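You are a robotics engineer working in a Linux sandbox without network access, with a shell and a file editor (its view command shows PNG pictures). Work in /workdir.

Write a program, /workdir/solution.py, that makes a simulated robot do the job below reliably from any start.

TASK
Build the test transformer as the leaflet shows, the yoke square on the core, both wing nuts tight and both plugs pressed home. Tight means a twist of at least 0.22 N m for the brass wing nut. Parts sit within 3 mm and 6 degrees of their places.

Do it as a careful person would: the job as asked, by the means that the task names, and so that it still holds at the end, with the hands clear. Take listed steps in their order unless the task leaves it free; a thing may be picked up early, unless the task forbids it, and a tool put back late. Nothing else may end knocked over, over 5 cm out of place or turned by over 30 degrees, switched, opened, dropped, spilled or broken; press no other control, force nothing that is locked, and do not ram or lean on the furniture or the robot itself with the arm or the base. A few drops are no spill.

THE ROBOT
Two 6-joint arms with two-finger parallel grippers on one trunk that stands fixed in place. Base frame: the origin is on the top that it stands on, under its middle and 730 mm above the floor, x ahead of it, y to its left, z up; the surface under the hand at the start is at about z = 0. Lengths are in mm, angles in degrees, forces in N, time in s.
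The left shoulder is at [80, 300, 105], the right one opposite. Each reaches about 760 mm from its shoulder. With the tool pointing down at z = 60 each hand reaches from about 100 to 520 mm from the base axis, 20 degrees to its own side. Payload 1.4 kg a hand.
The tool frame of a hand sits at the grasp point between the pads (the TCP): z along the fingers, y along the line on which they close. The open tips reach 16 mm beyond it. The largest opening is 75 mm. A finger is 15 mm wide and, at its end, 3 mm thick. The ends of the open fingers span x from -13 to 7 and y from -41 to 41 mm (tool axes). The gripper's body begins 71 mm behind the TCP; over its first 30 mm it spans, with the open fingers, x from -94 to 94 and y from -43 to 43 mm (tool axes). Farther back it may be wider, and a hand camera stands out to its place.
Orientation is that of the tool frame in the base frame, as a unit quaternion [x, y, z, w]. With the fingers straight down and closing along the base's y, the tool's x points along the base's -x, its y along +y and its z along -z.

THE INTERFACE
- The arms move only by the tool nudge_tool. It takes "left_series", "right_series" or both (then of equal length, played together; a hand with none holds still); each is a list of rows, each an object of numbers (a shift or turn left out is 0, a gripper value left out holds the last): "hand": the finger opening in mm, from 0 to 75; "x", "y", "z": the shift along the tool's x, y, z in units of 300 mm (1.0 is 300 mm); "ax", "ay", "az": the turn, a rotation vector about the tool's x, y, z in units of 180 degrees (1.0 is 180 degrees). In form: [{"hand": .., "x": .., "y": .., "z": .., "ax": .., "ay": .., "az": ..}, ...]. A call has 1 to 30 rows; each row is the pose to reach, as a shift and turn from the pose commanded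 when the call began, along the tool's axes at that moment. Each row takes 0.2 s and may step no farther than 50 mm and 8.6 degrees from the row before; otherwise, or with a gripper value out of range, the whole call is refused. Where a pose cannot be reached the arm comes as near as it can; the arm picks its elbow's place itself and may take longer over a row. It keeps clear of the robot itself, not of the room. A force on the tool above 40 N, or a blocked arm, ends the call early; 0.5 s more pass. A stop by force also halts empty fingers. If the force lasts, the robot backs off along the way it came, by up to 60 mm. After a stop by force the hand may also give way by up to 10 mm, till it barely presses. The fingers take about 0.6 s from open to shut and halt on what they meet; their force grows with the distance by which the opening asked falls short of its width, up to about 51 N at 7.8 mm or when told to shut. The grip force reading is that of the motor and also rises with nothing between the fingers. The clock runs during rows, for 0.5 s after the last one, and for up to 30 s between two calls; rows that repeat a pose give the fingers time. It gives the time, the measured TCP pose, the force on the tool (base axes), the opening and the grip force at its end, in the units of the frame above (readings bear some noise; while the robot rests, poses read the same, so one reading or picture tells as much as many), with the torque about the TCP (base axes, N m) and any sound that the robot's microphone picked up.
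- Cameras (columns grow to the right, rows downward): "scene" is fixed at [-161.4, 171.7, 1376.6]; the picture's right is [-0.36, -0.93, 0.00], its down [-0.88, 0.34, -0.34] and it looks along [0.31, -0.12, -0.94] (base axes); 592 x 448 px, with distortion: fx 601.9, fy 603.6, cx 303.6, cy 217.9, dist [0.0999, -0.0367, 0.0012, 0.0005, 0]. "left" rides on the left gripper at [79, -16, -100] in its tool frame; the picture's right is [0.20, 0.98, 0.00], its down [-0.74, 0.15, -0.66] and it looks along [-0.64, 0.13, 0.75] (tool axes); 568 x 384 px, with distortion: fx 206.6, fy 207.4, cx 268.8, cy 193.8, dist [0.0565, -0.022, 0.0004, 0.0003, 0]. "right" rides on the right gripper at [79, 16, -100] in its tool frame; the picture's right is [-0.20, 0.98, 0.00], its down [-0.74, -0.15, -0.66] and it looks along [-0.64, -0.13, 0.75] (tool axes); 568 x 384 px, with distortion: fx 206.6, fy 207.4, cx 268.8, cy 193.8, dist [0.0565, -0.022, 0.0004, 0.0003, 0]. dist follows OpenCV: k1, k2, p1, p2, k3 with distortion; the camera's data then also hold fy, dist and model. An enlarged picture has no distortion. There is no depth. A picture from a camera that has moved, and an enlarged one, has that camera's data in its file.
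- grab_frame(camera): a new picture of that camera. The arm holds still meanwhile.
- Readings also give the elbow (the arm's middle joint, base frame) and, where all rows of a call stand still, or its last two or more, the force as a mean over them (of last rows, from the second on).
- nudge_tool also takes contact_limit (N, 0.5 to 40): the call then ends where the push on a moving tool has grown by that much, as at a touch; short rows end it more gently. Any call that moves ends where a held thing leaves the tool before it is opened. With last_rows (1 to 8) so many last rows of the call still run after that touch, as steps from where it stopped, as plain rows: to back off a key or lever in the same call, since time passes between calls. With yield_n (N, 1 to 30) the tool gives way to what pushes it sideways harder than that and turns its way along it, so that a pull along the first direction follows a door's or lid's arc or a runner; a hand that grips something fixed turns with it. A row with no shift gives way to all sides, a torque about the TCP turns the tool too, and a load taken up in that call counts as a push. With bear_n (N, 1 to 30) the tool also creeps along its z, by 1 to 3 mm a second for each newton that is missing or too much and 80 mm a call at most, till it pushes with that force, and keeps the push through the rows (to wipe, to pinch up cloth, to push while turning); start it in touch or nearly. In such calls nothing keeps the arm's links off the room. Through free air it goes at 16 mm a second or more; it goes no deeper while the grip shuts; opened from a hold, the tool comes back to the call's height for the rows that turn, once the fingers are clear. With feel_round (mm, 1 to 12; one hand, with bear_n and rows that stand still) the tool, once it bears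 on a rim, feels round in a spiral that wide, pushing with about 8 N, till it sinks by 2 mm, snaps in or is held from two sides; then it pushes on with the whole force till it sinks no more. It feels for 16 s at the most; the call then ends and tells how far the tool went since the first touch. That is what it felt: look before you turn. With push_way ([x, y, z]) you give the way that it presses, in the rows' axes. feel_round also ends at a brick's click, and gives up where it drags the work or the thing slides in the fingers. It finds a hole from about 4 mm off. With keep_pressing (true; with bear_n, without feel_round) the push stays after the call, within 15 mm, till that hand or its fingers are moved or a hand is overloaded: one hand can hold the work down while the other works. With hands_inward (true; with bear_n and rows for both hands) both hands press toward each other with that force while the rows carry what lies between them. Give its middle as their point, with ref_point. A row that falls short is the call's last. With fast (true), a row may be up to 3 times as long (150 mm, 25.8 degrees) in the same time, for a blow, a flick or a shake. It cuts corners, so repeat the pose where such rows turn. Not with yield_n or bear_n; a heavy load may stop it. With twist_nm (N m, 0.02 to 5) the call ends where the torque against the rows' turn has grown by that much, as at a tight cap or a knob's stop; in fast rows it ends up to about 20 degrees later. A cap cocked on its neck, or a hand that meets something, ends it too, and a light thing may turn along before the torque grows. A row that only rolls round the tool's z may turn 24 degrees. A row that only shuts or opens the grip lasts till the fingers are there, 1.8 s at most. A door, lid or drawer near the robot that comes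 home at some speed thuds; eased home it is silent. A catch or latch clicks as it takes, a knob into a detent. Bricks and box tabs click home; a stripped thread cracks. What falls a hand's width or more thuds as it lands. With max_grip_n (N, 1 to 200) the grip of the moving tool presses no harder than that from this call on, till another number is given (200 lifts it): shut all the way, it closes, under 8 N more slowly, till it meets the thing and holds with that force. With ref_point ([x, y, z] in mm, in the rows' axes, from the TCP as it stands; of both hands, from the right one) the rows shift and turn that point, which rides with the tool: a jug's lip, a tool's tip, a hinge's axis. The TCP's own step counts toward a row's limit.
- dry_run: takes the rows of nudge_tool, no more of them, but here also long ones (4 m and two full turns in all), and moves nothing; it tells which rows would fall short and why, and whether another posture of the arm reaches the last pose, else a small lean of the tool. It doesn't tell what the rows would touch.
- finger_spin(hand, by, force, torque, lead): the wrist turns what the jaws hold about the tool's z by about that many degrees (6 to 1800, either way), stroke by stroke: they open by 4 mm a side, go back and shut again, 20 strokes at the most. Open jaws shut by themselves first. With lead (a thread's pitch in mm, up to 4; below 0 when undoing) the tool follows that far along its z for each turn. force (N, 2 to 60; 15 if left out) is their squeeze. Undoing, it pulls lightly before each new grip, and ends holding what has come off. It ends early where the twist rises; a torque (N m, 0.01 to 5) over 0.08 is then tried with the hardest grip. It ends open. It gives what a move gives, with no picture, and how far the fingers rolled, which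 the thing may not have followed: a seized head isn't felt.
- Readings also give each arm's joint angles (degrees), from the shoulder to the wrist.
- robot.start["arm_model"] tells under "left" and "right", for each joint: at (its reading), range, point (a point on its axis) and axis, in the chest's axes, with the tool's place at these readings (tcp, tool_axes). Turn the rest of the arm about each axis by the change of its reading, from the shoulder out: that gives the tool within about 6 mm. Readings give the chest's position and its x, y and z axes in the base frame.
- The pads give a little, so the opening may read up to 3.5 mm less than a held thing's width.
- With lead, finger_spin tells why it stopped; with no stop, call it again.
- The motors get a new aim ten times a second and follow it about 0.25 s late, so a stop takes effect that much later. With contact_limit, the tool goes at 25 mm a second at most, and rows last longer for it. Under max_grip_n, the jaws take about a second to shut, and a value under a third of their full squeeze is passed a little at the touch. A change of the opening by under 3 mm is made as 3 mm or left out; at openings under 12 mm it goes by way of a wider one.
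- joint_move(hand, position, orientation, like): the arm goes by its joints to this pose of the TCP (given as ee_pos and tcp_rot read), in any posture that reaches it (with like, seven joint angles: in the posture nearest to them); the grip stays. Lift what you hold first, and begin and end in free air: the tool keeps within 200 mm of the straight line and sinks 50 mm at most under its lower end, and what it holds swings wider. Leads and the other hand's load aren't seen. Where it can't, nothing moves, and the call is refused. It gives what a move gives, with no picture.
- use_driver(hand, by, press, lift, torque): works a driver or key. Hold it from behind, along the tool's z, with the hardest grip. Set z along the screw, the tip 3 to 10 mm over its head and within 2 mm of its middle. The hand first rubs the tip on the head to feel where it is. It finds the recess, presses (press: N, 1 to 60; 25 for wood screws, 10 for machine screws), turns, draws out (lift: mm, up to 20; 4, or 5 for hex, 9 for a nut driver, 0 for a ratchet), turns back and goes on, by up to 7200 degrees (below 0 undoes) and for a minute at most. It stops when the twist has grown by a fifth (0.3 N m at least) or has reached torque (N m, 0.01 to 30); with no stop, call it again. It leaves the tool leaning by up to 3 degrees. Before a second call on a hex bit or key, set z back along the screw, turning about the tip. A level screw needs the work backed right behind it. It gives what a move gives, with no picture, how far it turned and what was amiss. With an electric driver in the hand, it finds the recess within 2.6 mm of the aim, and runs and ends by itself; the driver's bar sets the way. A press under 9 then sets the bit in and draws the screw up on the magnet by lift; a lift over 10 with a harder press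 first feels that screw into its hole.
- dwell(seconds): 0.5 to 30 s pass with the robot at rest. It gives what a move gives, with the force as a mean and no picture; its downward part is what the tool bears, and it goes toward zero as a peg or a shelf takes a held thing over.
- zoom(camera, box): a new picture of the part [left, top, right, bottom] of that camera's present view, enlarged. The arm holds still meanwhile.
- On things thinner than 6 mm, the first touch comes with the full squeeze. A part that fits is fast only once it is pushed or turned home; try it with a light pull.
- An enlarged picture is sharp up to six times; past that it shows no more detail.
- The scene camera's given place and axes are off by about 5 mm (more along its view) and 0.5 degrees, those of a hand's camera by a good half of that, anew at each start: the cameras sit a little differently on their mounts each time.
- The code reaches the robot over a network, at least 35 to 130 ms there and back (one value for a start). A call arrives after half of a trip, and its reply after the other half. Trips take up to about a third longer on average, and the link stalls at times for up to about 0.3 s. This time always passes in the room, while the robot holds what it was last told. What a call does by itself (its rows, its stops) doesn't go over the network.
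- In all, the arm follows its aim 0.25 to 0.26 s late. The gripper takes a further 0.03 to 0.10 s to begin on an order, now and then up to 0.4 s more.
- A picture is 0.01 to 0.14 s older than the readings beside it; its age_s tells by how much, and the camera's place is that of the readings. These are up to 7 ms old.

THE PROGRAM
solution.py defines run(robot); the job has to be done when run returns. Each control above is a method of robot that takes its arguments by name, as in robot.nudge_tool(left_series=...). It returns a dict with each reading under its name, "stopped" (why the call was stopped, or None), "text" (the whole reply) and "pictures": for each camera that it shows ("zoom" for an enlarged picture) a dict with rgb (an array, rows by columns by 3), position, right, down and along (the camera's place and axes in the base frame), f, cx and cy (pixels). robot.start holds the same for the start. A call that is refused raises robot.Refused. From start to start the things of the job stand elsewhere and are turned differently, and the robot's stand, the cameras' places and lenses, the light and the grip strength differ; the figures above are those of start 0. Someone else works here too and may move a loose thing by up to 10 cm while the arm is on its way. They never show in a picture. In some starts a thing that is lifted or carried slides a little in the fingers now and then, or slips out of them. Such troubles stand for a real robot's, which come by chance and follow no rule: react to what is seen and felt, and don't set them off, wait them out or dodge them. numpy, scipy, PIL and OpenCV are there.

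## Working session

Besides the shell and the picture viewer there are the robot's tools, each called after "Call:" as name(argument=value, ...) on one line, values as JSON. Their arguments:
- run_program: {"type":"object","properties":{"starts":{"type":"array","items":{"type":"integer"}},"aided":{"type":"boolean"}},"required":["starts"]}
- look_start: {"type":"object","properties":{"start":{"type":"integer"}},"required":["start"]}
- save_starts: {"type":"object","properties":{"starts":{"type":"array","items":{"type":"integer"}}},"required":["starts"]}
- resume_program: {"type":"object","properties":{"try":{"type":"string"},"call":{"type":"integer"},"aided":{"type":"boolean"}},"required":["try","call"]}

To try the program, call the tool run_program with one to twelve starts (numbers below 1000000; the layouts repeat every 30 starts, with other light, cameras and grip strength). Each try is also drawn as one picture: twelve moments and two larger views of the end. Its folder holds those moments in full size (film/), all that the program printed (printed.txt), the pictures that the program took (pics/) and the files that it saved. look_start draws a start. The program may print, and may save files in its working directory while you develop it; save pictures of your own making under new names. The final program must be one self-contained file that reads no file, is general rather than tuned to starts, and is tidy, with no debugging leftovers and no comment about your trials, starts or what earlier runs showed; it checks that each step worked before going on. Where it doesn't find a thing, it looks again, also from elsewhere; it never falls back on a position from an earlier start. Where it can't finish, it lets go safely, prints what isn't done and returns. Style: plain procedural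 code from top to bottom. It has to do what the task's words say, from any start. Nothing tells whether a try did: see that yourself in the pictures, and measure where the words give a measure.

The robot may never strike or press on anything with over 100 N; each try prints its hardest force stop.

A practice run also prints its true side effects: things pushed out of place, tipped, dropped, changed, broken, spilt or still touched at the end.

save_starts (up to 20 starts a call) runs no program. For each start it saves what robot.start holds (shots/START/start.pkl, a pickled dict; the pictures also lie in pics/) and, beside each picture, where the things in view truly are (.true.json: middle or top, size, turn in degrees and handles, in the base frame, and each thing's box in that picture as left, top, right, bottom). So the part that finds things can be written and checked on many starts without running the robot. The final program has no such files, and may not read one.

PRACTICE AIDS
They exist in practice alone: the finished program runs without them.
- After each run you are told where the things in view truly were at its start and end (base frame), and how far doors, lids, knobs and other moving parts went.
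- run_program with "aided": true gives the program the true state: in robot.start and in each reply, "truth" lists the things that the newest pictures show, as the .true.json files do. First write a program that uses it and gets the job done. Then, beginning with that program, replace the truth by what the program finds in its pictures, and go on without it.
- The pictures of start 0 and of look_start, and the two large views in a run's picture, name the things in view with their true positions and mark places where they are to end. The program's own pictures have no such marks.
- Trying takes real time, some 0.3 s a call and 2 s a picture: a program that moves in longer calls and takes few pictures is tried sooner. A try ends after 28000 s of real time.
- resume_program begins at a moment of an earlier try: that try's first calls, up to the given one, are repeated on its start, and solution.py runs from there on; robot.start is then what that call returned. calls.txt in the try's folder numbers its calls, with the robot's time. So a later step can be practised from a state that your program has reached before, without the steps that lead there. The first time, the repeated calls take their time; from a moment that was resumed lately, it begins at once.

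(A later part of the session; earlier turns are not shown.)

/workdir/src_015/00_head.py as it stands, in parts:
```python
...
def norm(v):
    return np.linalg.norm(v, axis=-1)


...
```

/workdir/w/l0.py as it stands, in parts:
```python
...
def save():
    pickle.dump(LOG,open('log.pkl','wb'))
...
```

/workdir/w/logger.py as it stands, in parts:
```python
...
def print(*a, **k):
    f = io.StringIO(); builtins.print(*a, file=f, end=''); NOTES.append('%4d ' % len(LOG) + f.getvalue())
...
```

Call:
run_program(starts=[31,40,46,52,32,35,36,38,39,44,47,51], aided=true)

```text
start 31: the program ran to its end; ended at 42 s after 24 calls; force stops 0; side effects: none; picture: runs/016_start31/film.png
truly, at the start (base frame, mm): fibre spacer middle [259.0, 191.0, 14.0], turned -54.0 degrees; red coil middle [381.0, 199.0, 35.0], turned -147.0 degrees; fibre spacer middle [270.0, -175.0, 14.0], turned -90.0 degrees; blue coil middle [371.0, -230.0, 35.0], turned 93.0 degrees; insulating plate middle [280.0, 335.0, 25.0], turned -90.0 degrees; iron yoke middle [380.0, 335.0, 23.0], turned -86.0 degrees; clamp bar middle [455.0, 270.0, 26.0], turned -90.0 degrees; brass wing nut middle [279.0, -284.0, 18.0], turned 114.0 degrees; brass wing nut middle [299.0, -340.0, 18.0], turned -102.0 degrees; bridging plug middle [411.0, -315.0, 17.0], turned -169.0 degrees; lamp plug middle [386.0, -443.0, 16.0], turned -72.0 degrees; black measuring lead middle [461.0, 472.0, 2.0]; yellow measuring lead middle [462.0, -472.0, 2.0]; transformer leaflet middle [645.0, 228.0, 133.0], turned -90.0 degrees; red measuring lead middle [461.0, 525.0, 2.0]; blue measuring lead middle [461.0, -525.0, 2.0]
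truly, at the end (base frame, mm): fibre spacer middle [259.0, 191.0, 14.0], turned -54.0 degrees; red coil middle [381.0, 199.0, 35.0], turned -147.0 degrees; fibre spacer middle [270.0, -175.0, 14.0], turned -90.0 degrees; blue coil middle [371.0, -230.0, 35.0], turned 93.0 degrees; insulating plate middle [280.0, 335.0, 25.0], turned -90.0 degrees; iron yoke middle [380.0, 335.0, 23.0], turned -86.0 degrees; clamp bar middle [455.0, 270.0, 26.0], turned -90.0 degrees; brass wing nut middle [279.0, -284.0, 18.0], turned 114.0 degrees; brass wing nut middle [299.0, -340.0, 18.0], turned -102.0 degrees; bridging plug middle [411.0, -315.0, 17.0], turned -169.0 degrees; lamp plug middle [386.0, -443.0, 16.0], turned -72.0 degrees; yellow measuring lead middle [462.0, -472.0, 2.0]; black measuring lead middle [461.0, 472.0, 2.0]; blue measuring lead middle [461.0, -525.0, 2.0]; red measuring lead middle [461.0, 525.0, 2.0]; yellow test plug middle [592.0, -458.0, 7.0], turned -90.0 degrees
  24 Not done: left spacer, right spacer, red coil, blue coil, plate, 
  24 SNAP end t 42.4

start 40: the program ran to its end; ended at 814 s after 464 calls; force stops 0; side effects: none; picture: runs/016_start40/film.png
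truly, at the start (base frame, mm): fibre spacer middle [262.0, 267.0, 14.0], turned -179.0 degrees; red coil middle [357.0, 280.0, 35.0], turned -86.0 degrees; fibre spacer middle [270.0, -75.0, 14.0], turned -90.0 degrees; blue coil middle [357.0, -92.0, 35.0], turned -110.0 degrees; insulating plate middle [280.0, 435.0, 25.0], turned -90.0 degrees; iron yoke middle [380.0, 435.0, 23.0], turned -86.0 degrees; clamp bar middle [455.0, 370.0, 26.0], turned -90.0 degrees; brass wing nut middle [268.0, -240.0, 18.0], turned 140.0 degrees; brass wing nut middle [328.0, -162.0, 18.0], turned -20.0 degrees; bridging plug middle [329.0, -215.0, 17.0], turned -133.0 degrees; lamp plug middle [467.0, -160.0, 17.0], turned 123.0 degrees; yellow measuring lead middle [462.0, -372.0, 2.0]; blue measuring lead middle [461.0, -425.0, 2.0]; transformer stand middle [345.0, 100.0, 89.0], turned -90.0 degrees; yellow test plug middle [592.0, -358.0, 7.0], turned -90.0 degrees; transformer kit board middle [365.0, 100.0, 13.0], turned -90.0 degrees
truly, at the end (base frame, mm): fibre spacer middle [345.0, 142.0, 58.0], turned 90.0 degrees; red coil middle [337.0, 142.0, 87.0], turned -90.0 degrees; fibre spacer middle [345.0, 58.0, 58.0], turned -90.0 degrees; blue coil middle [337.0, 58.0, 87.0], turned -90.0 degrees; insulating plate middle [345.0, 100.0, 115.0], turned 90.0 degrees; iron yoke middle [345.0, 100.0, 133.0], turned 90.0 degrees; clamp bar middle [345.0, 99.0, 150.0], turned 90.0 degrees; brass wing nut middle [345.0, 10.0, 164.0], turned 131.0 degrees; brass wing nut middle [345.0, 190.0, 164.0], turned 65.0 degrees; bridging plug middle [309.0, 142.0, 118.0], turned 90.0 degrees; lamp plug middle [309.0, 58.0, 121.0], turned 90.0 degrees; blue measuring lead middle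 [461.0, -425.0, 2.0]; yellow measuring lead middle [462.0, -372.0, 2.0]; black measuring lead middle [461.0, 572.0, 2.0]; red measuring lead middle [461.0, 625.0, 2.0]; transformer stand middle [345.0, 100.0, 89.0], turned -90.0 degrees
 194  326.2 WENT WRONG pick left nut
 274  495.4 WENT WRONG pick right nut
 464 The transformer is built.
 464 SNAP end t 814.0

start 46: the program ran to its end; ended at 439 s after 235 calls; force stops 0; side effects: none; picture: runs/016_start46/film.png
truly, at the start (base frame, mm): fibre spacer middle [270.0, 225.0, 14.0], turned -90.0 degrees; red coil middle [380.0, 207.0, 35.0], turned 106.0 degrees; fibre spacer middle [257.0, -152.0, 14.0], turned -41.0 degrees; blue coil middle [489.0, -325.0, 35.0], turned 121.0 degrees; insulating plate middle [280.0, 385.0, 25.0], turned -90.0 degrees; iron yoke middle [376.0, 350.0, 23.0], turned 134.0 degrees; clamp bar middle [455.0, 320.0, 26.0], turned -90.0 degrees; brass wing nut middle [283.0, -296.0, 18.0], turned -20.0 degrees; brass wing nut middle [347.0, -211.0, 18.0], turned 37.0 degrees; bridging plug middle [326.0, -281.0, 17.0], turned 158.0 degrees; lamp plug middle [492.0, -88.0, 17.0], turned 63.0 degrees; yellow measuring lead middle [462.0, -422.0, 2.0]; blue measuring lead middle [461.0, -475.0, 2.0]; transformer leaflet middle [645.0, 278.0, 133.0], turned -90.0 degrees; yellow test plug middle [592.0, -408.0, 7.0], turned -90.0 degrees; black measuring lead middle [461.0, 522.0, 2.0]
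truly, at the end (base frame, mm): red coil middle [337.0, 92.0, 87.0], turned -90.0 degrees; blue coil middle [336.0, 9.0, 87.0], turned -90.0 degrees; insulating plate middle [345.0, 51.0, 115.0], turned 90.0 degrees; iron yoke middle [344.0, 50.0, 133.0], turned 90.0 degrees; clamp bar middle [344.0, 50.0, 150.0], turned 90.0 degrees; brass wing nut middle [281.0, -295.0, 17.0], turned -20.0 degrees; brass wing nut middle [345.0, -212.0, 17.0], turned 37.0 degrees; bridging plug middle [326.0, -281.0, 17.0], turned 158.0 degrees; lamp plug middle [492.0, -88.0, 17.0], turned 63.0 degrees; yellow measuring lead middle [462.0, -422.0, 2.0]; blue measuring lead middle [461.0, -475.0, 2.0]; black measuring lead middle [461.0, 522.0, 2.0]; red measuring lead middle [461.0, 575.0, 2.0]; yellow test plug middle [592.0, -436.0, 7.0], turned -90.0 degrees; yellow test plug middle [592.0, -408.0, 7.0], turned -90.0 degrees; blue test plug middle [592.0, -461.0, 7.0], turned -90.0 degrees
 231  421.7 WENT WRONG pick bar
 235 Not done: bar, left nut, right nut, bridging plug, lamp plug
 235 SNAP end t 438.5

start 52: the program ran to its end; ended at 360 s after 212 calls; force stops 0; side effects: none; picture: runs/016_start52/film.png
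truly, at the start (base frame, mm): fibre spacer middle [270.0, 75.0, 14.0], turned -90.0 degrees; red coil middle [358.0, 92.0, 35.0], turned -65.0 degrees; fibre spacer middle [258.0, -301.0, 14.0], turned 93.0 degrees; blue coil middle [357.0, -292.0, 35.0], turned -110.0 degrees; insulating plate middle [280.0, 235.0, 25.0], turned -90.0 degrees; iron yoke middle [380.0, 235.0, 23.0], turned -86.0 degrees; clamp bar middle [455.0, 170.0, 26.0], turned -90.0 degrees; brass wing nut middle [270.0, -370.0, 20.0], turned -120.0 degrees; brass wing nut middle [314.0, -386.0, 18.0], turned 66.0 degrees; bridging plug middle [405.0, -411.0, 17.0], turned -170.0 degrees; lamp plug middle [427.0, -461.0, 17.0], turned -64.0 degrees; black measuring lead middle [461.0, 372.0, 2.0]; red measuring lead middle [461.0, 425.0, 2.0]; transformer stand middle [345.0, -100.0, 89.0], turned -90.0 degrees; transformer kit board middle [365.0, -100.0, 13.0], turned -90.0 degrees; black test plug middle [592.0, 358.0, 7.0], turned -90.0 degrees
truly, at the end (base frame, mm): red coil middle [337.0, -58.0, 87.0], turned -90.0 degrees; blue coil middle [337.0, -142.0, 87.0], turned -90.0 degrees; insulating plate middle [345.0, -100.0, 115.0], turned -90.0 degrees; iron yoke middle [344.0, -100.0, 133.0], turned -90.0 degrees; clamp bar middle [345.0, -100.0, 150.0], turned -90.0 degrees; brass wing nut middle [270.0, -370.0, 20.0], turned -120.0 degrees; brass wing nut middle [315.0, -383.0, 17.0], turned 66.0 degrees; bridging plug middle [405.0, -411.0, 17.0], turned -169.0 degrees; lamp plug middle [427.0, -461.0, 17.0], turned -64.0 degrees; red measuring lead middle [461.0, 425.0, 2.0]; black measuring lead middle [461.0, 372.0, 2.0]; yellow measuring lead middle [462.0, -572.0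, 2.0]; blue measuring lead middle [461.0, -625.0, 2.0]; red test plug middle [592.0, 439.0, 7.0], turned -90.0 degrees; red test plug middle [592.0, 411.0, 7.0], turned -90.0 degrees; black test plug middle [592.0, 386.0, 7.0], turned -90.0 degrees
 208  344.0 WENT WRONG pick bar
 212 Not done: bar, left nut, right nut, bridging plug, lamp plug
 212 SNAP end t 359.6

start 32: the program ran to its end; ended at 817 s after 452 calls; force stops 0; side effects: none; picture: runs/016_start32/film.png
truly, at the start (base frame, mm): fibre spacer middle [259.0, 255.0, 14.0], turned 76.0 degrees; red coil middle [358.0, 242.0, 35.0], turned -65.0 degrees; fibre spacer middle [264.0, -165.0, 14.0], turned 126.0 degrees; blue coil middle [357.0, -142.0, 35.0], turned -110.0 degrees; insulating plate middle [280.0, 385.0, 25.0], turned -90.0 degrees; iron yoke middle [380.0, 385.0, 23.0], turned -86.0 degrees; clamp bar middle [455.0, 320.0, 26.0], turned -90.0 degrees; brass wing nut middle [332.0, -220.0, 18.0], turned -143.0 degrees; brass wing nut middle [335.0, -291.0, 18.0], turned -99.0 degrees; bridging plug middle [430.0, -271.0, 17.0], turned 12.0 degrees; lamp plug middle [423.0, -374.0, 17.0], turned -119.0 degrees; yellow measuring lead middle [462.0, -422.0, 2.0]; blue measuring lead middle [461.0, -475.0, 2.0]; transformer leaflet middle [645.0, 278.0, 133.0], turned -90.0 degrees; yellow test plug middle [592.0, -408.0, 7.0], turned -90.0 degrees; black measuring lead middle [461.0, 522.0, 2.0]
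truly, at the end (base frame, mm): fibre spacer middle [345.0, 92.0, 58.0], turned -90.0 degrees; red coil middle [337.0, 92.0, 87.0], turned -90.0 degrees; fibre spacer middle [345.0, 8.0, 58.0], turned -90.0 degrees; blue coil middle [337.0, 9.0, 87.0], turned -90.0 degrees; insulating plate middle [345.0, 51.0, 115.0], turned 90.0 degrees; iron yoke middle [344.0, 49.0, 133.0], turned -90.0 degrees; clamp bar middle [345.0, 50.0, 150.0], turned 90.0 degrees; brass wing nut middle [345.0, 140.0, 164.0], turned 127.0 degrees; brass wing nut middle [345.0, -40.0, 164.0], turned 99.0 degrees; bridging plug middle [309.0, 93.0, 118.0], turned 90.0 degrees; lamp plug middle [309.0, 9.0, 121.0], turned 90.0 degrees; yellow measuring lead middle [462.0, -422.0, 2.0]; blue measuring lead middle [461.0, -475.0, 2.0]; black measuring lead middle [461.0, 522.0, 2.0]; red measuring lead middle [461.0, 575.0, 2.0]; yellow test plug middle [592.0, -436.0, 7.0], turned -90.0 degrees
 452 The transformer is built.
 452 SNAP end t 817.2

start 35: the program ran to its end; ended at 25 s after 12 calls; force stops 0; side effects: none; picture: runs/016_start35/film.png
truly, at the start (base frame, mm): fibre spacer middle [270.0, 125.0, 14.0], turned -90.0 degrees; red coil middle [358.0, 142.0, 35.0], turned -65.0 degrees; fibre spacer middle [344.0, -246.0, 14.0], turned 175.0 degrees; blue coil middle [422.0, -263.0, 35.0], turned -20.0 degrees; insulating plate middle [280.0, 285.0, 25.0], turned -90.0 degrees; iron yoke middle [380.0, 285.0, 23.0], turned -86.0 degrees; clamp bar middle [455.0, 220.0, 26.0], turned -90.0 degrees; brass wing nut middle [414.0, -387.0, 18.0], turned -24.0 degrees; brass wing nut middle [267.0, -305.0, 18.0], turned -118.0 degrees; bridging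 plug middle [319.0, -398.0, 17.0], turned 129.0 degrees; lamp plug middle [422.0, -460.0, 17.0], turned 123.0 degrees; black measuring lead middle [461.0, 422.0, 2.0]; red measuring lead middle [461.0, 475.0, 2.0]; black test plug middle [592.0, 408.0, 7.0], turned -90.0 degrees; yellow measuring lead middle [462.0, -522.0, 2.0]; transformer stand middle [345.0, -50.0, 89.0], turned -90.0 degrees
truly, at the end (base frame, mm): fibre spacer middle [270.0, 125.0, 14.0], turned -90.0 degrees; red coil middle [358.0, 142.0, 35.0], turned -65.0 degrees; fibre spacer middle [344.0, -246.0, 14.0], turned 175.0 degrees; blue coil middle [422.0, -263.0, 35.0], turned -20.0 degrees; insulating plate middle [280.0, 285.0, 25.0], turned -90.0 degrees; iron yoke middle [380.0, 285.0, 23.0], turned -86.0 degrees; clamp bar middle [455.0, 220.0, 26.0], turned -90.0 degrees; brass wing nut middle [414.0, -387.0, 18.0], turned -24.0 degrees; brass wing nut middle [267.0, -305.0, 18.0], turned -118.0 degrees; bridging plug middle [319.0, -398.0, 17.0], turned 129.0 degrees; lamp plug middle [422.0, -460.0, 17.0], turned 123.0 degrees; black measuring lead middle [461.0, 422.0, 2.0]; red measuring lead middle [461.0, 475.0, 2.0]; yellow measuring lead middle [462.0, -522.0, 2.0]; blue measuring lead middle [461.0, -575.0, 2.0]; black test plug middle [592.0, 436.0, 7.0], turned -90.0 degrees
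  12 Not done: left spacer, right spacer, red coil, blue coil, plate, 
  12 SNAP end t 24.8

start 36: the program ran to its end; ended at 25 s after 12 calls; force stops 0; side effects: none; picture: runs/016_start36/film.png
truly, at the start (base frame, mm): fibre spacer middle [270.0, 125.0, 14.0], turned -90.0 degrees; red coil middle [384.0, 150.0, 35.0], turned 174.0 degrees; fibre spacer middle [270.0, -225.0, 14.0], turned -90.0 degrees; blue coil middle [367.0, -266.0, 35.0], turned -6.0 degrees; insulating plate middle [280.0, 285.0, 25.0], turned -90.0 degrees; iron yoke middle [380.0, 285.0, 23.0], turned -86.0 degrees; clamp bar middle [455.0, 220.0, 26.0], turned -90.0 degrees; brass wing nut middle [401.0, -190.0, 18.0], turned -165.0 degrees; brass wing nut middle [331.0, -348.0, 18.0], turned 103.0 degrees; bridging plug middle [413.0, -400.0, 17.0], turned -117.0 degrees; lamp plug middle [472.0, -369.0, 17.0], turned 14.0 degrees; black measuring lead middle [461.0, 422.0, 2.0]; red measuring lead middle [461.0, 475.0, 2.0]; black test plug middle [592.0, 408.0, 7.0], turned -90.0 degrees; yellow measuring lead middle [462.0, -522.0, 2.0]; transformer stand middle [345.0, -50.0, 89.0], turned -90.0 degrees
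truly, at the end (base frame, mm): fibre spacer middle [270.0, 125.0, 14.0], turned -90.0 degrees; red coil middle [384.0, 150.0, 35.0], turned 174.0 degrees; fibre spacer middle [270.0, -225.0, 14.0], turned -90.0 degrees; blue coil middle [367.0, -266.0, 35.0], turned -6.0 degrees; insulating plate middle [280.0, 285.0, 25.0], turned -90.0 degrees; iron yoke middle [380.0, 285.0, 23.0], turned -86.0 degrees; clamp bar middle [455.0, 220.0, 26.0], turned -90.0 degrees; brass wing nut middle [401.0, -190.0, 18.0], turned -165.0 degrees; brass wing nut middle [331.0, -348.0, 18.0], turned 103.0 degrees; bridging plug middle [413.0, -400.0, 17.0], turned -117.0 degrees; lamp plug middle [472.0, -369.0, 17.0], turned 14.0 degrees; black measuring lead middle [461.0, 422.0, 2.0]; red measuring lead middle [461.0, 475.0, 2.0]; yellow measuring lead middle [462.0, -522.0, 2.0]; blue measuring lead middle [461.0, -575.0, 2.0]; yellow test plug middle [592.0, -508.0, 7.0], turned -90.0 degrees
  12 Not done: left spacer, right spacer, red coil, blue coil, plate, 
  12 SNAP end t 24.8

start 38: the program ran to its end; ended at 932 s after 505 calls; force stops 0; side effects: none; picture: runs/016_start38/film.png
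truly, at the start (base frame, mm): fibre spacer middle [259.0, 201.0, 14.0], turned 154.0 degrees; red coil middle [371.0, 157.0, 35.0], turned -83.0 degrees; fibre spacer middle [271.0, -212.0, 14.0], turned -172.0 degrees; blue coil middle [391.0, -153.0, 35.0], turned -91.0 degrees; insulating plate middle [280.0, 335.0, 25.0], turned -90.0 degrees; iron yoke middle [374.0, 318.0, 23.0], turned -128.0 degrees; clamp bar middle [455.0, 270.0, 26.0], turned -90.0 degrees; brass wing nut middle [395.0, -226.0, 18.0], turned 176.0 degrees; brass wing nut middle [270.0, -340.0, 20.0], turned -60.0 degrees; bridging plug middle [312.0, -303.0, 17.0], turned -59.0 degrees; lamp plug middle [391.0, -427.0, 17.0], turned 52.0 degrees; black measuring lead middle [461.0, 472.0, 2.0]; yellow measuring lead middle [462.0, -472.0, 2.0]; transformer leaflet middle [645.0, 228.0, 133.0], turned -90.0 degrees; red measuring lead middle [461.0, 525.0, 2.0]; blue measuring lead middle [461.0, -525.0, 2.0]
truly, at the end (base frame, mm): fibre spacer middle [345.0, 42.0, 58.0], turned 0.0 degrees; red coil middle [337.0, 42.0, 87.0], turned -90.0 degrees; fibre spacer middle [345.0, -42.0, 58.0], turned -91.0 degrees; blue coil middle [337.0, -42.0, 87.0], turned -91.0 degrees; insulating plate middle [345.0, 0.0, 115.0], turned -90.0 degrees; iron yoke middle [344.0, 2.0, 133.0], turned 90.0 degrees; clamp bar middle [345.0, -1.0, 150.0], turned -90.0 degrees; brass wing nut middle [345.0, 90.0, 164.0], turned 128.0 degrees; brass wing nut middle [345.0, -90.0, 164.0], turned -80.0 degrees; bridging plug middle [309.0, 42.0, 119.0], turned 90.0 degrees; lamp plug middle [309.0, -42.0, 122.0], turned 89.0 degrees; black measuring lead middle [461.0, 472.0, 2.0]; yellow measuring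 lead middle [462.0, -472.0, 2.0]; red measuring lead middle [461.0, 525.0, 2.0]; blue measuring lead middle [461.0, -525.0, 2.0]; black test plug middle [592.0, 458.0, 7.0], turned -90.0 degrees
 235  447.0 WENT WRONG pick left nut
 505 The transformer is built.
 505 SNAP end t 931.7

start 39: the program ran to its end; ended at 917 s after 499 calls; force stops 0; side effects: none; picture: runs/016_start39/film.png
truly, at the start (base frame, mm): fibre spacer middle [270.0, 175.0, 14.0], turned -90.0 degrees; red coil middle [382.0, 172.0, 35.0], turned -145.0 degrees; fibre spacer middle [325.0, -166.0, 14.0], turned 67.0 degrees; blue coil middle [415.0, -217.0, 35.0], turned 15.0 degrees; insulating plate middle [280.0, 335.0, 25.0], turned -90.0 degrees; iron yoke middle [380.0, 335.0, 23.0], turned -86.0 degrees; clamp bar middle [455.0, 270.0, 26.0], turned -90.0 degrees; brass wing nut middle [270.0, -270.0, 20.0], turned -120.0 degrees; brass wing nut middle [408.0, -304.0, 18.0], turned 63.0 degrees; bridging plug middle [323.0, -344.0, 17.0], turned -83.0 degrees; lamp plug middle [361.0, -435.0, 17.0], turned -28.0 degrees; black measuring lead middle [461.0, 472.0, 2.0]; yellow measuring lead middle [462.0, -472.0, 2.0]; transformer leaflet middle [645.0, 228.0, 133.0], turned -90.0 degrees; red measuring lead middle [461.0, 525.0, 2.0]; blue measuring lead middle [461.0, -525.0, 2.0]
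truly, at the end (base frame, mm): fibre spacer middle [345.0, 42.0, 58.0], turned -90.0 degrees; red coil middle [337.0, 42.0, 87.0], turned -90.0 degrees; fibre spacer middle [345.0, -42.0, 58.0], turned -179.0 degrees; blue coil middle [337.0, -42.0, 87.0], turned -90.0 degrees; insulating plate middle [345.0, 0.0, 115.0], turned -90.0 degrees; iron yoke middle [347.0, 0.0, 133.0], turned 90.0 degrees; clamp bar middle [345.0, -1.0, 150.0], turned -90.0 degrees; brass wing nut middle [345.0, 90.0, 164.0], turned -55.0 degrees; brass wing nut middle [345.0, -90.0, 164.0], turned 96.0 degrees; bridging plug middle [309.0, 42.0, 118.0], turned 90.0 degrees; lamp plug middle [309.0, -42.0, 122.0], turned 90.0 degrees; yellow measuring lead middle [462.0, -472.0, 2.0]; black measuring lead middle [461.0, 472.0, 2.0]; blue measuring lead middle [461.0, -525.0, 2.0]; red measuring lead middle [461.0, 525.0, 2.0]; yellow test plug middle [592.0, -458.0, 7.0], turned -90.0 degrees
 322  611.0 WENT WRONG pick right nut
 499 The transformer is built.
 499 SNAP end t 916.7

start 44: the program ran to its end; ended at 962 s after 494 calls; force stops 0; side effects: none; picture: runs/016_start44/film.png
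truly, at the start (base frame, mm): fibre spacer middle [270.0, 225.0, 14.0], turned -90.0 degrees; red coil middle [368.0, 283.0, 35.0], turned 97.0 degrees; fibre spacer middle [261.0, -99.0, 14.0], turned -72.0 degrees; blue coil middle [423.0, -143.0, 35.0], turned 13.0 degrees; insulating plate middle [280.0, 385.0, 25.0], turned -90.0 degrees; iron yoke middle [380.0, 385.0, 23.0], turned -86.0 degrees; clamp bar middle [455.0, 320.0, 26.0], turned -90.0 degrees; brass wing nut middle [285.0, -193.0, 18.0], turned -141.0 degrees; brass wing nut middle [332.0, -168.0, 18.0], turned 11.0 degrees; bridging plug middle [420.0, -244.0, 17.0], turned 139.0 degrees; lamp plug middle [432.0, -327.0, 17.0], turned -10.0 degrees; yellow measuring lead middle [462.0, -422.0, 2.0]; blue measuring lead middle [461.0, -475.0, 2.0]; transformer leaflet middle [645.0, 278.0, 133.0], turned -90.0 degrees; yellow test plug middle [592.0, -408.0, 7.0], turned -90.0 degrees; black measuring lead middle [461.0, 522.0, 2.0]
truly, at the end (base frame, mm): fibre spacer middle [345.0, 92.0, 58.0], turned 180.0 degrees; red coil middle [337.0, 92.0, 87.0], turned -90.0 degrees; fibre spacer middle [345.0, 8.0, 58.0], turned 0.0 degrees; blue coil middle [337.0, 8.0, 87.0], turned -90.0 degrees; insulating plate middle [345.0, 50.0, 115.0], turned 90.0 degrees; iron yoke middle [344.0, 51.0, 133.0], turned 90.0 degrees; clamp bar middle [345.0, 50.0, 150.0], turned 90.0 degrees; brass wing nut middle [345.0, 140.0, 164.0], turned 39.0 degrees; bridging plug middle [309.0, 93.0, 117.0], turned 90.0 degrees; lamp plug middle [309.0, 8.0, 121.0], turned 90.0 degrees; yellow measuring lead middle [462.0, -422.0, 2.0]; blue measuring lead middle [461.0, -475.0, 2.0]; black measuring lead middle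 [461.0, 522.0, 2.0]; red measuring lead middle [461.0, 575.0, 2.0]; yellow test plug middle [592.0, -436.0, 7.0], turned -90.0 degrees; blue test plug middle [592.0, -461.0, 7.0], turned -90.0 degrees
 234  457.1 WENT WRONG pick left nut
 494 The transformer is built.
 494 SNAP end t 961.8

start 47: the program ran to its end; ended at 865 s after 465 calls; force stops 0; side effects: none; picture: runs/016_start47/film.png
truly, at the start (base frame, mm): red coil middle [387.0, 196.0, 35.0], turned -67.0 degrees; fibre spacer middle [432.0, -287.0, 14.0], turned -97.0 degrees; blue coil middle [327.0, -172.0, 35.0], turned -18.0 degrees; insulating plate middle [280.0, 335.0, 25.0], turned -90.0 degrees; iron yoke middle [395.0, 307.0, 23.0], turned 80.0 degrees; clamp bar middle [455.0, 270.0, 26.0], turned -90.0 degrees; brass wing nut middle [297.0, -264.0, 18.0], turned -45.0 degrees; brass wing nut middle [403.0, -133.0, 18.0], turned -19.0 degrees; bridging plug middle [257.0, -131.0, 17.0], turned 26.0 degrees; lamp plug middle [361.0, -439.0, 17.0], turned -50.0 degrees; black measuring lead middle [461.0, 472.0, 2.0]; yellow measuring lead middle [462.0, -472.0, 2.0]; transformer leaflet middle [645.0, 228.0, 133.0], turned -90.0 degrees; red measuring lead middle [461.0, 525.0, 2.0]; blue measuring lead middle [461.0, -525.0, 2.0]; washing basket middle [643.0, -140.0, 60.0], turned -90.0 degrees
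truly, at the end (base frame, mm): fibre spacer middle [345.0, 42.0, 58.0], turned -90.0 degrees; red coil middle [337.0, 42.0, 87.0], turned -91.0 degrees; fibre spacer middle [345.0, -42.0, 58.0], turned 90.0 degrees; blue coil middle [337.0, -42.0, 87.0], turned -90.0 degrees; insulating plate middle [345.0, 0.0, 115.0], turned -90.0 degrees; iron yoke middle [346.0, 0.0, 133.0], turned 90.0 degrees; clamp bar middle [345.0, 0.0, 150.0], turned -90.0 degrees; brass wing nut middle [345.0, 90.0, 164.0], turned 126.0 degrees; brass wing nut middle [345.0, -90.0, 164.0], turned 99.0 degrees; bridging plug middle [309.0, 43.0, 118.0], turned 89.0 degrees; lamp plug middle [309.0, -42.0, 122.0], turned 90.0 degrees; yellow measuring lead middle [462.0, -472.0, 2.0]; black measuring lead middle [461.0, 472.0, 2.0]; blue measuring lead middle [461.0, -525.0, 2.0]; red measuring lead middle [461.0, 525.0, 2.0]; yellow test plug middle [592.0, -458.0, 7.0], turned -90.0 degrees
 186  331.7 ASTRAY left [-0.07 -0.82  1.74 -0.93  0.07  0.04]
 202  356.0 WENT WRONG pick left nut
 284  540.1 PUSH right nut [ 17.6  -65.68   0.  ]
 424  811.1 ASTRAY left [-0.06 -1.02  2.51 -0.86  0.24 -0.3 ]
 465 The transformer is built.
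 465 SNAP end t 865.4

start 51: the program ran to its end; ended at 1129 s after 562 calls; force stops 0; side effects: none; picture: runs/016_start51/film.png
truly, at the start (base frame, mm): fibre spacer middle [267.0, 185.0, 14.0], turned 157.0 degrees; red coil middle [339.0, 162.0, 35.0], turned 0.0 degrees; fibre spacer middle [270.0, -225.0, 14.0], turned -90.0 degrees; blue coil middle [387.0, -261.0, 35.0], turned -68.0 degrees; insulating plate middle [280.0, 285.0, 25.0], turned -90.0 degrees; iron yoke middle [350.0, 268.0, 23.0], turned -100.0 degrees; clamp bar middle [455.0, 220.0, 26.0], turned -90.0 degrees; brass wing nut middle [337.0, -377.0, 18.0], turned -169.0 degrees; brass wing nut middle [336.0, -324.0, 18.0], turned -178.0 degrees; bridging plug middle [406.0, -338.0, 17.0], turned 149.0 degrees; lamp plug middle [472.0, -342.0, 17.0], turned -54.0 degrees; black measuring lead middle [461.0, 422.0, 2.0]; red measuring lead middle [461.0, 475.0, 2.0]; black test plug middle [592.0, 408.0, 7.0], turned -90.0 degrees; transformer stand middle [345.0, -50.0, 89.0], turned -90.0 degrees; yellow measuring lead middle [462.0, -522.0, 2.0]
truly, at the end (base frame, mm): fibre spacer middle [345.0, -8.0, 58.0], turned 0.0 degrees; red coil middle [337.0, -8.0, 87.0], turned -90.0 degrees; fibre spacer middle [345.0, -92.0, 58.0], turned -90.0 degrees; blue coil middle [337.0, -92.0, 87.0], turned -90.0 degrees; insulating plate middle [345.0, -50.0, 115.0], turned -90.0 degrees; iron yoke middle [343.0, -50.0, 133.0], turned 90.0 degrees; clamp bar middle [345.0, -49.0, 150.0], turned -90.0 degrees; brass wing nut middle [345.0, -140.0, 164.0], turned -80.0 degrees; brass wing nut middle [345.0, 40.0, 164.0], turned 128.0 degrees; bridging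 plug middle [309.0, -8.0, 118.0], turned 90.0 degrees; lamp plug middle [309.0, -92.0, 122.0], turned 90.0 degrees; black measuring lead middle [461.0, 422.0, 2.0]; red measuring lead middle [461.0, 475.0, 2.0]; yellow measuring lead middle [462.0, -522.0, 2.0]; blue measuring lead middle [461.0, -575.0, 2.0]; black test plug middle [592.0, 436.0, 7.0], turned -90.0 degrees
  94  201.2 WENT WRONG pick red coil
 234  504.4 WENT WRONG pick left nut
 253  537.1 WENT WRONG pick left nut
 348  734.1 WENT WRONG pick right nut
 351  743.5 PUSH right nut [12.42 46.36  0.  ]
 562 The transformer is built.
 562 SNAP end t 1128.8
```

```bash
cd /workdir; for s in 31 35 36; do echo == $s; cat runs/016_start$s/notes.txt | cut -c1-150; done; for s in 46 52; do echo == $s; tail -32 runs/016_start$s/notes.txt | cut -c1-170; done
```

```text
== 31
   1    0.0 spot met 0.46 like 0.60 seen 0.99 n 463
   1    0.0 spot met 0.30 like 0.33 seen 0.99 n 490
   1    0.0 spot met 0.50 like 0.60 seen 0.99 n 464
   1    0.0 spot met 0.38 like 0.51 seen 0.98 n 471
   4    7.0 spot met 0.45 like 0.57 seen 0.98 n 466
   4    7.0 spot met 0.32 like 0.34 seen 0.99 n 515
   4    7.0 spot met 0.45 like 0.57 seen 0.98 n 467
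   4    7.0 spot met 0.32 like 0.49 seen 0.99 n 484
   7   12.6 spot met 0.44 like 0.61 seen 0.99 n 464
   7   12.6 spot met 0.26 like 0.37 seen 0.98 n 503
   7   12.6 spot met 0.36 like 0.60 seen 0.98 n 466
   7   12.6 spot met 0.43 like 0.61 seen 0.99 n 466
  10   19.8 spot met 0.43 like 0.57 seen 0.98 n 464
  10   19.8 spot met 0.29 like 0.34 seen 0.97 n 486
  10   19.8 spot met 0.45 like 0.58 seen 0.98 n 466
  10   19.8 spot met 0.51 like 0.59 seen 0.99 n 463
  13 tips left 0.95 [ 1.9 -0.6  1.8]
  14   24.8 stand met 0.38 like 0.57 seen 0.54 n 558
  16   27.7 stand met 0.15 like 0.32 seen 0.65 n 541
  18   30.5 stand met 0.33 like 0.18 seen 0.27 n 501
  20   33.4 stand met 0.16 like 0.34 seen 0.55 n 530
  22   35.3 stand met 0.19 like 0.25 seen 0.49 n 520
  24 Not done: left spacer, right spacer, red coil, blue coil, plate, yoke, bar, left nut, right nut, bridging plug, lamp plug
  24 SNAP end t 42.4
== 35
   1    0.0 spot met 0.26 like 0.40 seen 1.00 n 460
   1    0.0 spot met 0.15 like 0.27 seen 1.00 n 446
   1    0.0 spot met 0.19 like 0.35 seen 1.00 n 461
   1    0.0 spot met 0.21 like 0.34 seen 1.00 n 462
   4    6.8 spot met 0.19 like 0.21 seen 1.00 n 435
   4    6.8 spot met 0.19 like 0.19 seen 1.00 n 420
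   4    6.8 spot met 0.16 like 0.27 seen 1.00 n 474
   4    6.8 spot met 0.23 like 0.23 seen 1.00 n 457
   7   12.3 spot met 0.24 like 0.12 seen 1.00 n 449
   7   12.3 spot met 0.20 like 0.16 seen 1.00 n 458
   7   12.3 spot met 0.53 like 0.18 seen 1.00 n 431
   7   12.3 spot met 0.37 like 0.20 seen 1.00 n 439
  10   19.3 spot met 0.36 like 0.42 seen 1.00 n 443
  10   19.3 spot met 0.24 like 0.39 seen 1.00 n 422
  10   19.3 spot met 0.28 like 0.44 seen 1.00 n 453
  10   19.3 spot met 0.17 like 0.34 seen 1.00 n 436
  12 Not done: left spacer, right spacer, red coil, blue coil, plate, yoke, bar, left nut, right nut, bridging plug, lamp plug
  12 SNAP end t 24.8
== 36
   1    0.0 spot met 0.15 like 0.38 seen 1.00 n 445
   1    0.0 spot met 0.13 like 0.35 seen 1.00 n 443
   1    0.0 spot met 0.13 like 0.33 seen 1.00 n 428
   1    0.0 spot met 0.13 like 0.41 seen 1.00 n 444
   4    6.8 spot met 0.16 like 0.32 seen 1.00 n 435
   4    6.8 spot met 0.14 like 0.42 seen 1.00 n 471
   4    6.8 spot met 0.16 like 0.28 seen 1.00 n 442
   4    6.8 spot met 0.15 like 0.45 seen 1.00 n 481
   7   12.3 spot met 0.19 like 0.33 seen 1.00 n 457
   7   12.3 spot met 0.19 like 0.22 seen 1.00 n 427
   7   12.3 spot met 0.28 like 0.23 seen 1.00 n 394
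   7   12.3 spot met 0.18 like 0.26 seen 1.00 n 437
  10   19.4 spot met 0.22 like 0.30 seen 1.00 n 442
  10   19.4 spot met 0.30 like 0.50 seen 1.00 n 430
  10   19.4 spot met 0.25 like 0.47 seen 1.00 n 418
  10   19.4 spot met 0.32 like 0.54 seen 1.00 n 441
  12 Not done: left spacer, right spacer, red coil, blue coil, plate, yoke, bar, left nut, right nut, bridging plug, lamp plug
  12 SNAP end t 24.8
== 46
 205    moved in hand [ 0.4  0.2  0.4 -1.4 -1.2  1. ]
 208  390.6 held bar met 0.93 like 0.53 seen 0.51 n 180
 208    moved in hand [ 0.4 -0.3 -1.2  1.3  1.2 -1. ]
 208 SNAP over bar t 390.6
 210  394.7 stand met 0.79 like -0.01 seen 0.04 n 214
 211  394.7 pair bar met 0.80 like 0.31 seen 0.82 n 202
 211  394.7 pair stand met 0.80 like -0.00 seen 0.03 n 196
 211    dab 0 miss [-0.56  3.31 36.74  1.51  1.95  0.15] height 39.0 entry 22
 213  398.3 pair bar met 0.71 like 0.32 seen 0.83 n 216
 213  398.3 pair stand met 0.80 like 0.01 seen 0.03 n 173
 213    dab 1 miss [ 1.4   1.79 21.81  0.02 -1.47  0.57] height 23.3 entry 22
 215  401.1 pair bar met 0.77 like 0.46 seen 0.80 n 207
 215  401.1 pair stand met 0.87 like -0.08 seen 0.03 n 130
 215    dab 2 miss [-0.03  0.02 10.61  1.14  0.54 -0.03] height 12.2 entry 22
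 216    borne 2.3 [ 1.24  1.12 -0.58  0.32 -0.21  0.3 ]
 220  406.6 pair bar met 0.78 like 0.53 seen 0.98 n 211
 220  406.6 pair stand met 0.89 like 0.02 seen 0.03 n 131
 220    sits? bar [ 1.66  2.28  0.    0.05 -0.52  0.55]
 220 SNAP plan bar t 406.6
 220    sits? bar [ 1.69  2.26  0.    0.04 -0.52  0.55]
 220  406.6 PLAN bar left True tilt 35 > 35 width 22 to [344.63  50.74 146.  ]
 223  413.4 see bar met 0.99 like 0.71 seen 0.32 n 130
 225  415.3 see bar met 0.84 like 0.70 seen 0.42 n 158
 226    at part [ 0.1  -0.53  1.05  0.4  -0.17 -0.21] -1.0
 227    closed bar 25.3 of 22
 231  421.7 see bar met 1.00 like 0.86 seen 0.35 n 101
 231  421.7 WENT WRONG pick bar
 231 SNAP plan bar t 421.7
 231    sits? bar [ 1.87 -2.65 -3.77 -1.2  -8.9  -0.24]
 234  432.3 see bar met 0.99 like 0.78 seen 0.81 n 166
 235 Not done: bar, left nut, right nut, bridging plug, lamp plug
 235 SNAP end t 438.5
== 52
 184  306.1 pair bar met 0.80 like 0.36 seen 0.82 n 212
 184  306.1 pair stand met 0.69 like -0.05 seen 0.03 n 182
 184    dab 2 miss [-1.84 -2.68 21.26 -0.43 -1.49 -0.03] height 25.1 entry 22
 186  309.1 pair bar met 0.90 like 0.34 seen 0.84 n 223
 186  309.1 pair stand met 0.68 like -0.06 seen 0.04 n 183
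 186    dab 3 miss [-3.28 -3.7  21.83  0.11 -0.14  0.28] height 23.3 entry 22
 188  312.2 pair bar met 0.73 like 0.40 seen 0.83 n 217
 188  312.2 pair stand met 0.72 like -0.02 seen 0.04 n 196
 188    dab 4 miss [ 0.73  0.14 20.06 -1.3   0.88 -0.3 ] height 22.7 entry 22
 190  315.0 pair bar met 0.79 like 0.37 seen 0.81 n 212
 190  315.0 pair stand met 0.73 like -0.06 seen 0.03 n 176
 190    dab 5 miss [-0.33  0.52 13.63  0.26  1.31  0.06] height 13.3 entry 22
 191    borne 2.3 [-0.58 -0.26  1.15  0.21 -0.12  0.14]
 192    borne 4.8 [ 1.48  1.79  0.8   0.1  -0.11  0.4 ]
 196  322.0 pair bar met 0.80 like 0.45 seen 0.98 n 211
 196  322.0 pair stand met 0.83 like -0.03 seen 0.03 n 141
 196    sits? bar [ 2.26  1.95  0.   -0.04 -0.49 -0.27]
 196 SNAP plan bar t 322.0
 196    sits? bar [ 2.27  1.94  0.   -0.04 -0.49 -0.27]
 196  322.0 PLAN bar right True tilt 30 > 30 width 22 to [345.77 -99.6  146.  ]
 199  333.9 see bar met 1.00 like 0.72 seen 0.88 n 141
 201  335.8 see bar met 0.99 like 0.66 seen 0.81 n 145
 202  337.2 makes up for [1.92 0.11 1.42]
 203    at part [ 0.97  0.21  0.21 -0.4   0.04 -0.2 ] 0.3
 204    closed bar 25.3 of 22
 208  344.0 see bar met 1.00 like 0.73 seen 0.81 n 105
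 208  344.0 WENT WRONG pick bar
 208 SNAP plan bar t 344.0
 208    sits? bar [-1.33  1.13 -2.24 -0.12  3.02 -0.23]
 211  353.9 see bar met 1.00 like 0.82 seen 0.72 n 113
 212 Not done: bar, left nut, right nut, bridging plug, lamp plug
 212 SNAP end t 359.6
```

```bash
cd /workdir && python3 - <<'EOF'
from PIL import Image
import glob
ims=[]
for s in (31,35,36,40):
    f=sorted(glob.glob(f'runs/016_start{s}/pics/*.png'));print(s,[x.split('/')[-1] for x in f[:6]])
    z=[x for x in f if 'zoom' in x]
    ims.append(Image.open(z[1] if s!=40 else z[0]).convert('RGB'))
w,h=ims[0].size
o=Image.new('RGB',(2*w,2*h))
for k,i in enumerate(ims): o.paste(i,(k%2*w,k//2*h))
o.save('w/a.png');print(w,h)
EOF
grep -h "sits?" runs/01[56]_start*/notes.txt | python3 -c "
import sys,re,numpy as np,collections
d=collections.defaultdict(list)
for l in sys.stdin:
    n,r=l.split('sits? ')[1].split('[');x=np.array([float(a) for a in r.replace(']','').split()])
    if np.linalg.norm(x[:3])<10: d[n.replace('left ','').replace('right ','').replace('red ','').replace('blue ','')].append((np.linalg.norm(x[:2]),abs(x[2]),np.linalg.norm(x[3:])))
for k,v in d.items(): v=np.sort(v,0);print(k,len(v),v[-4:].T.round(1).tolist())
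"
```

```text
31 ['000_left.png', '000_right.png', '000_scene.png', '001_zoom.png', '005_zoom.png', '009_zoom.png']
35 ['000_left.png', '000_right.png', '000_scene.png', '001_zoom.png', '005_zoom.png', '009_zoom.png']
36 ['000_left.png', '000_right.png', '000_scene.png', '001_zoom.png', '005_zoom.png', '009_zoom.png']
40 ['000_left.png', '000_right.png', '000_scene.png', '001_zoom.png', '003_zoom.png', '004_zoom.png']
592 450
spacer  41 [[0.7, 0.7, 0.8, 0.8], [0.6, 0.6, 0.6, 0.6], [0.4, 0.4, 0.7, 0.7]]
coil  38 [[1.5, 1.6, 1.9, 2.1], [1.3, 1.9, 2.0, 2.0], [1.2, 1.6, 1.6, 2.0]]
plate  18 [[0.7, 1.1, 1.2, 1.5], [0.4, 1.4, 1.4, 1.6], [0.3, 1.0, 1.1, 1.1]]
yoke  18 [[1.7, 1.9, 1.9, 2.2], [0.9, 0.9, 0.9, 1.2], [0.5, 0.6, 1.6, 1.9]]
bar  24 [[3.0, 3.2, 3.5, 3.5], [1.3, 1.5, 2.2, 3.8], [0.8, 0.9, 3.0, 9.0]]
bridging plug  1 [[2.5], [3.5], [2.4]]
```

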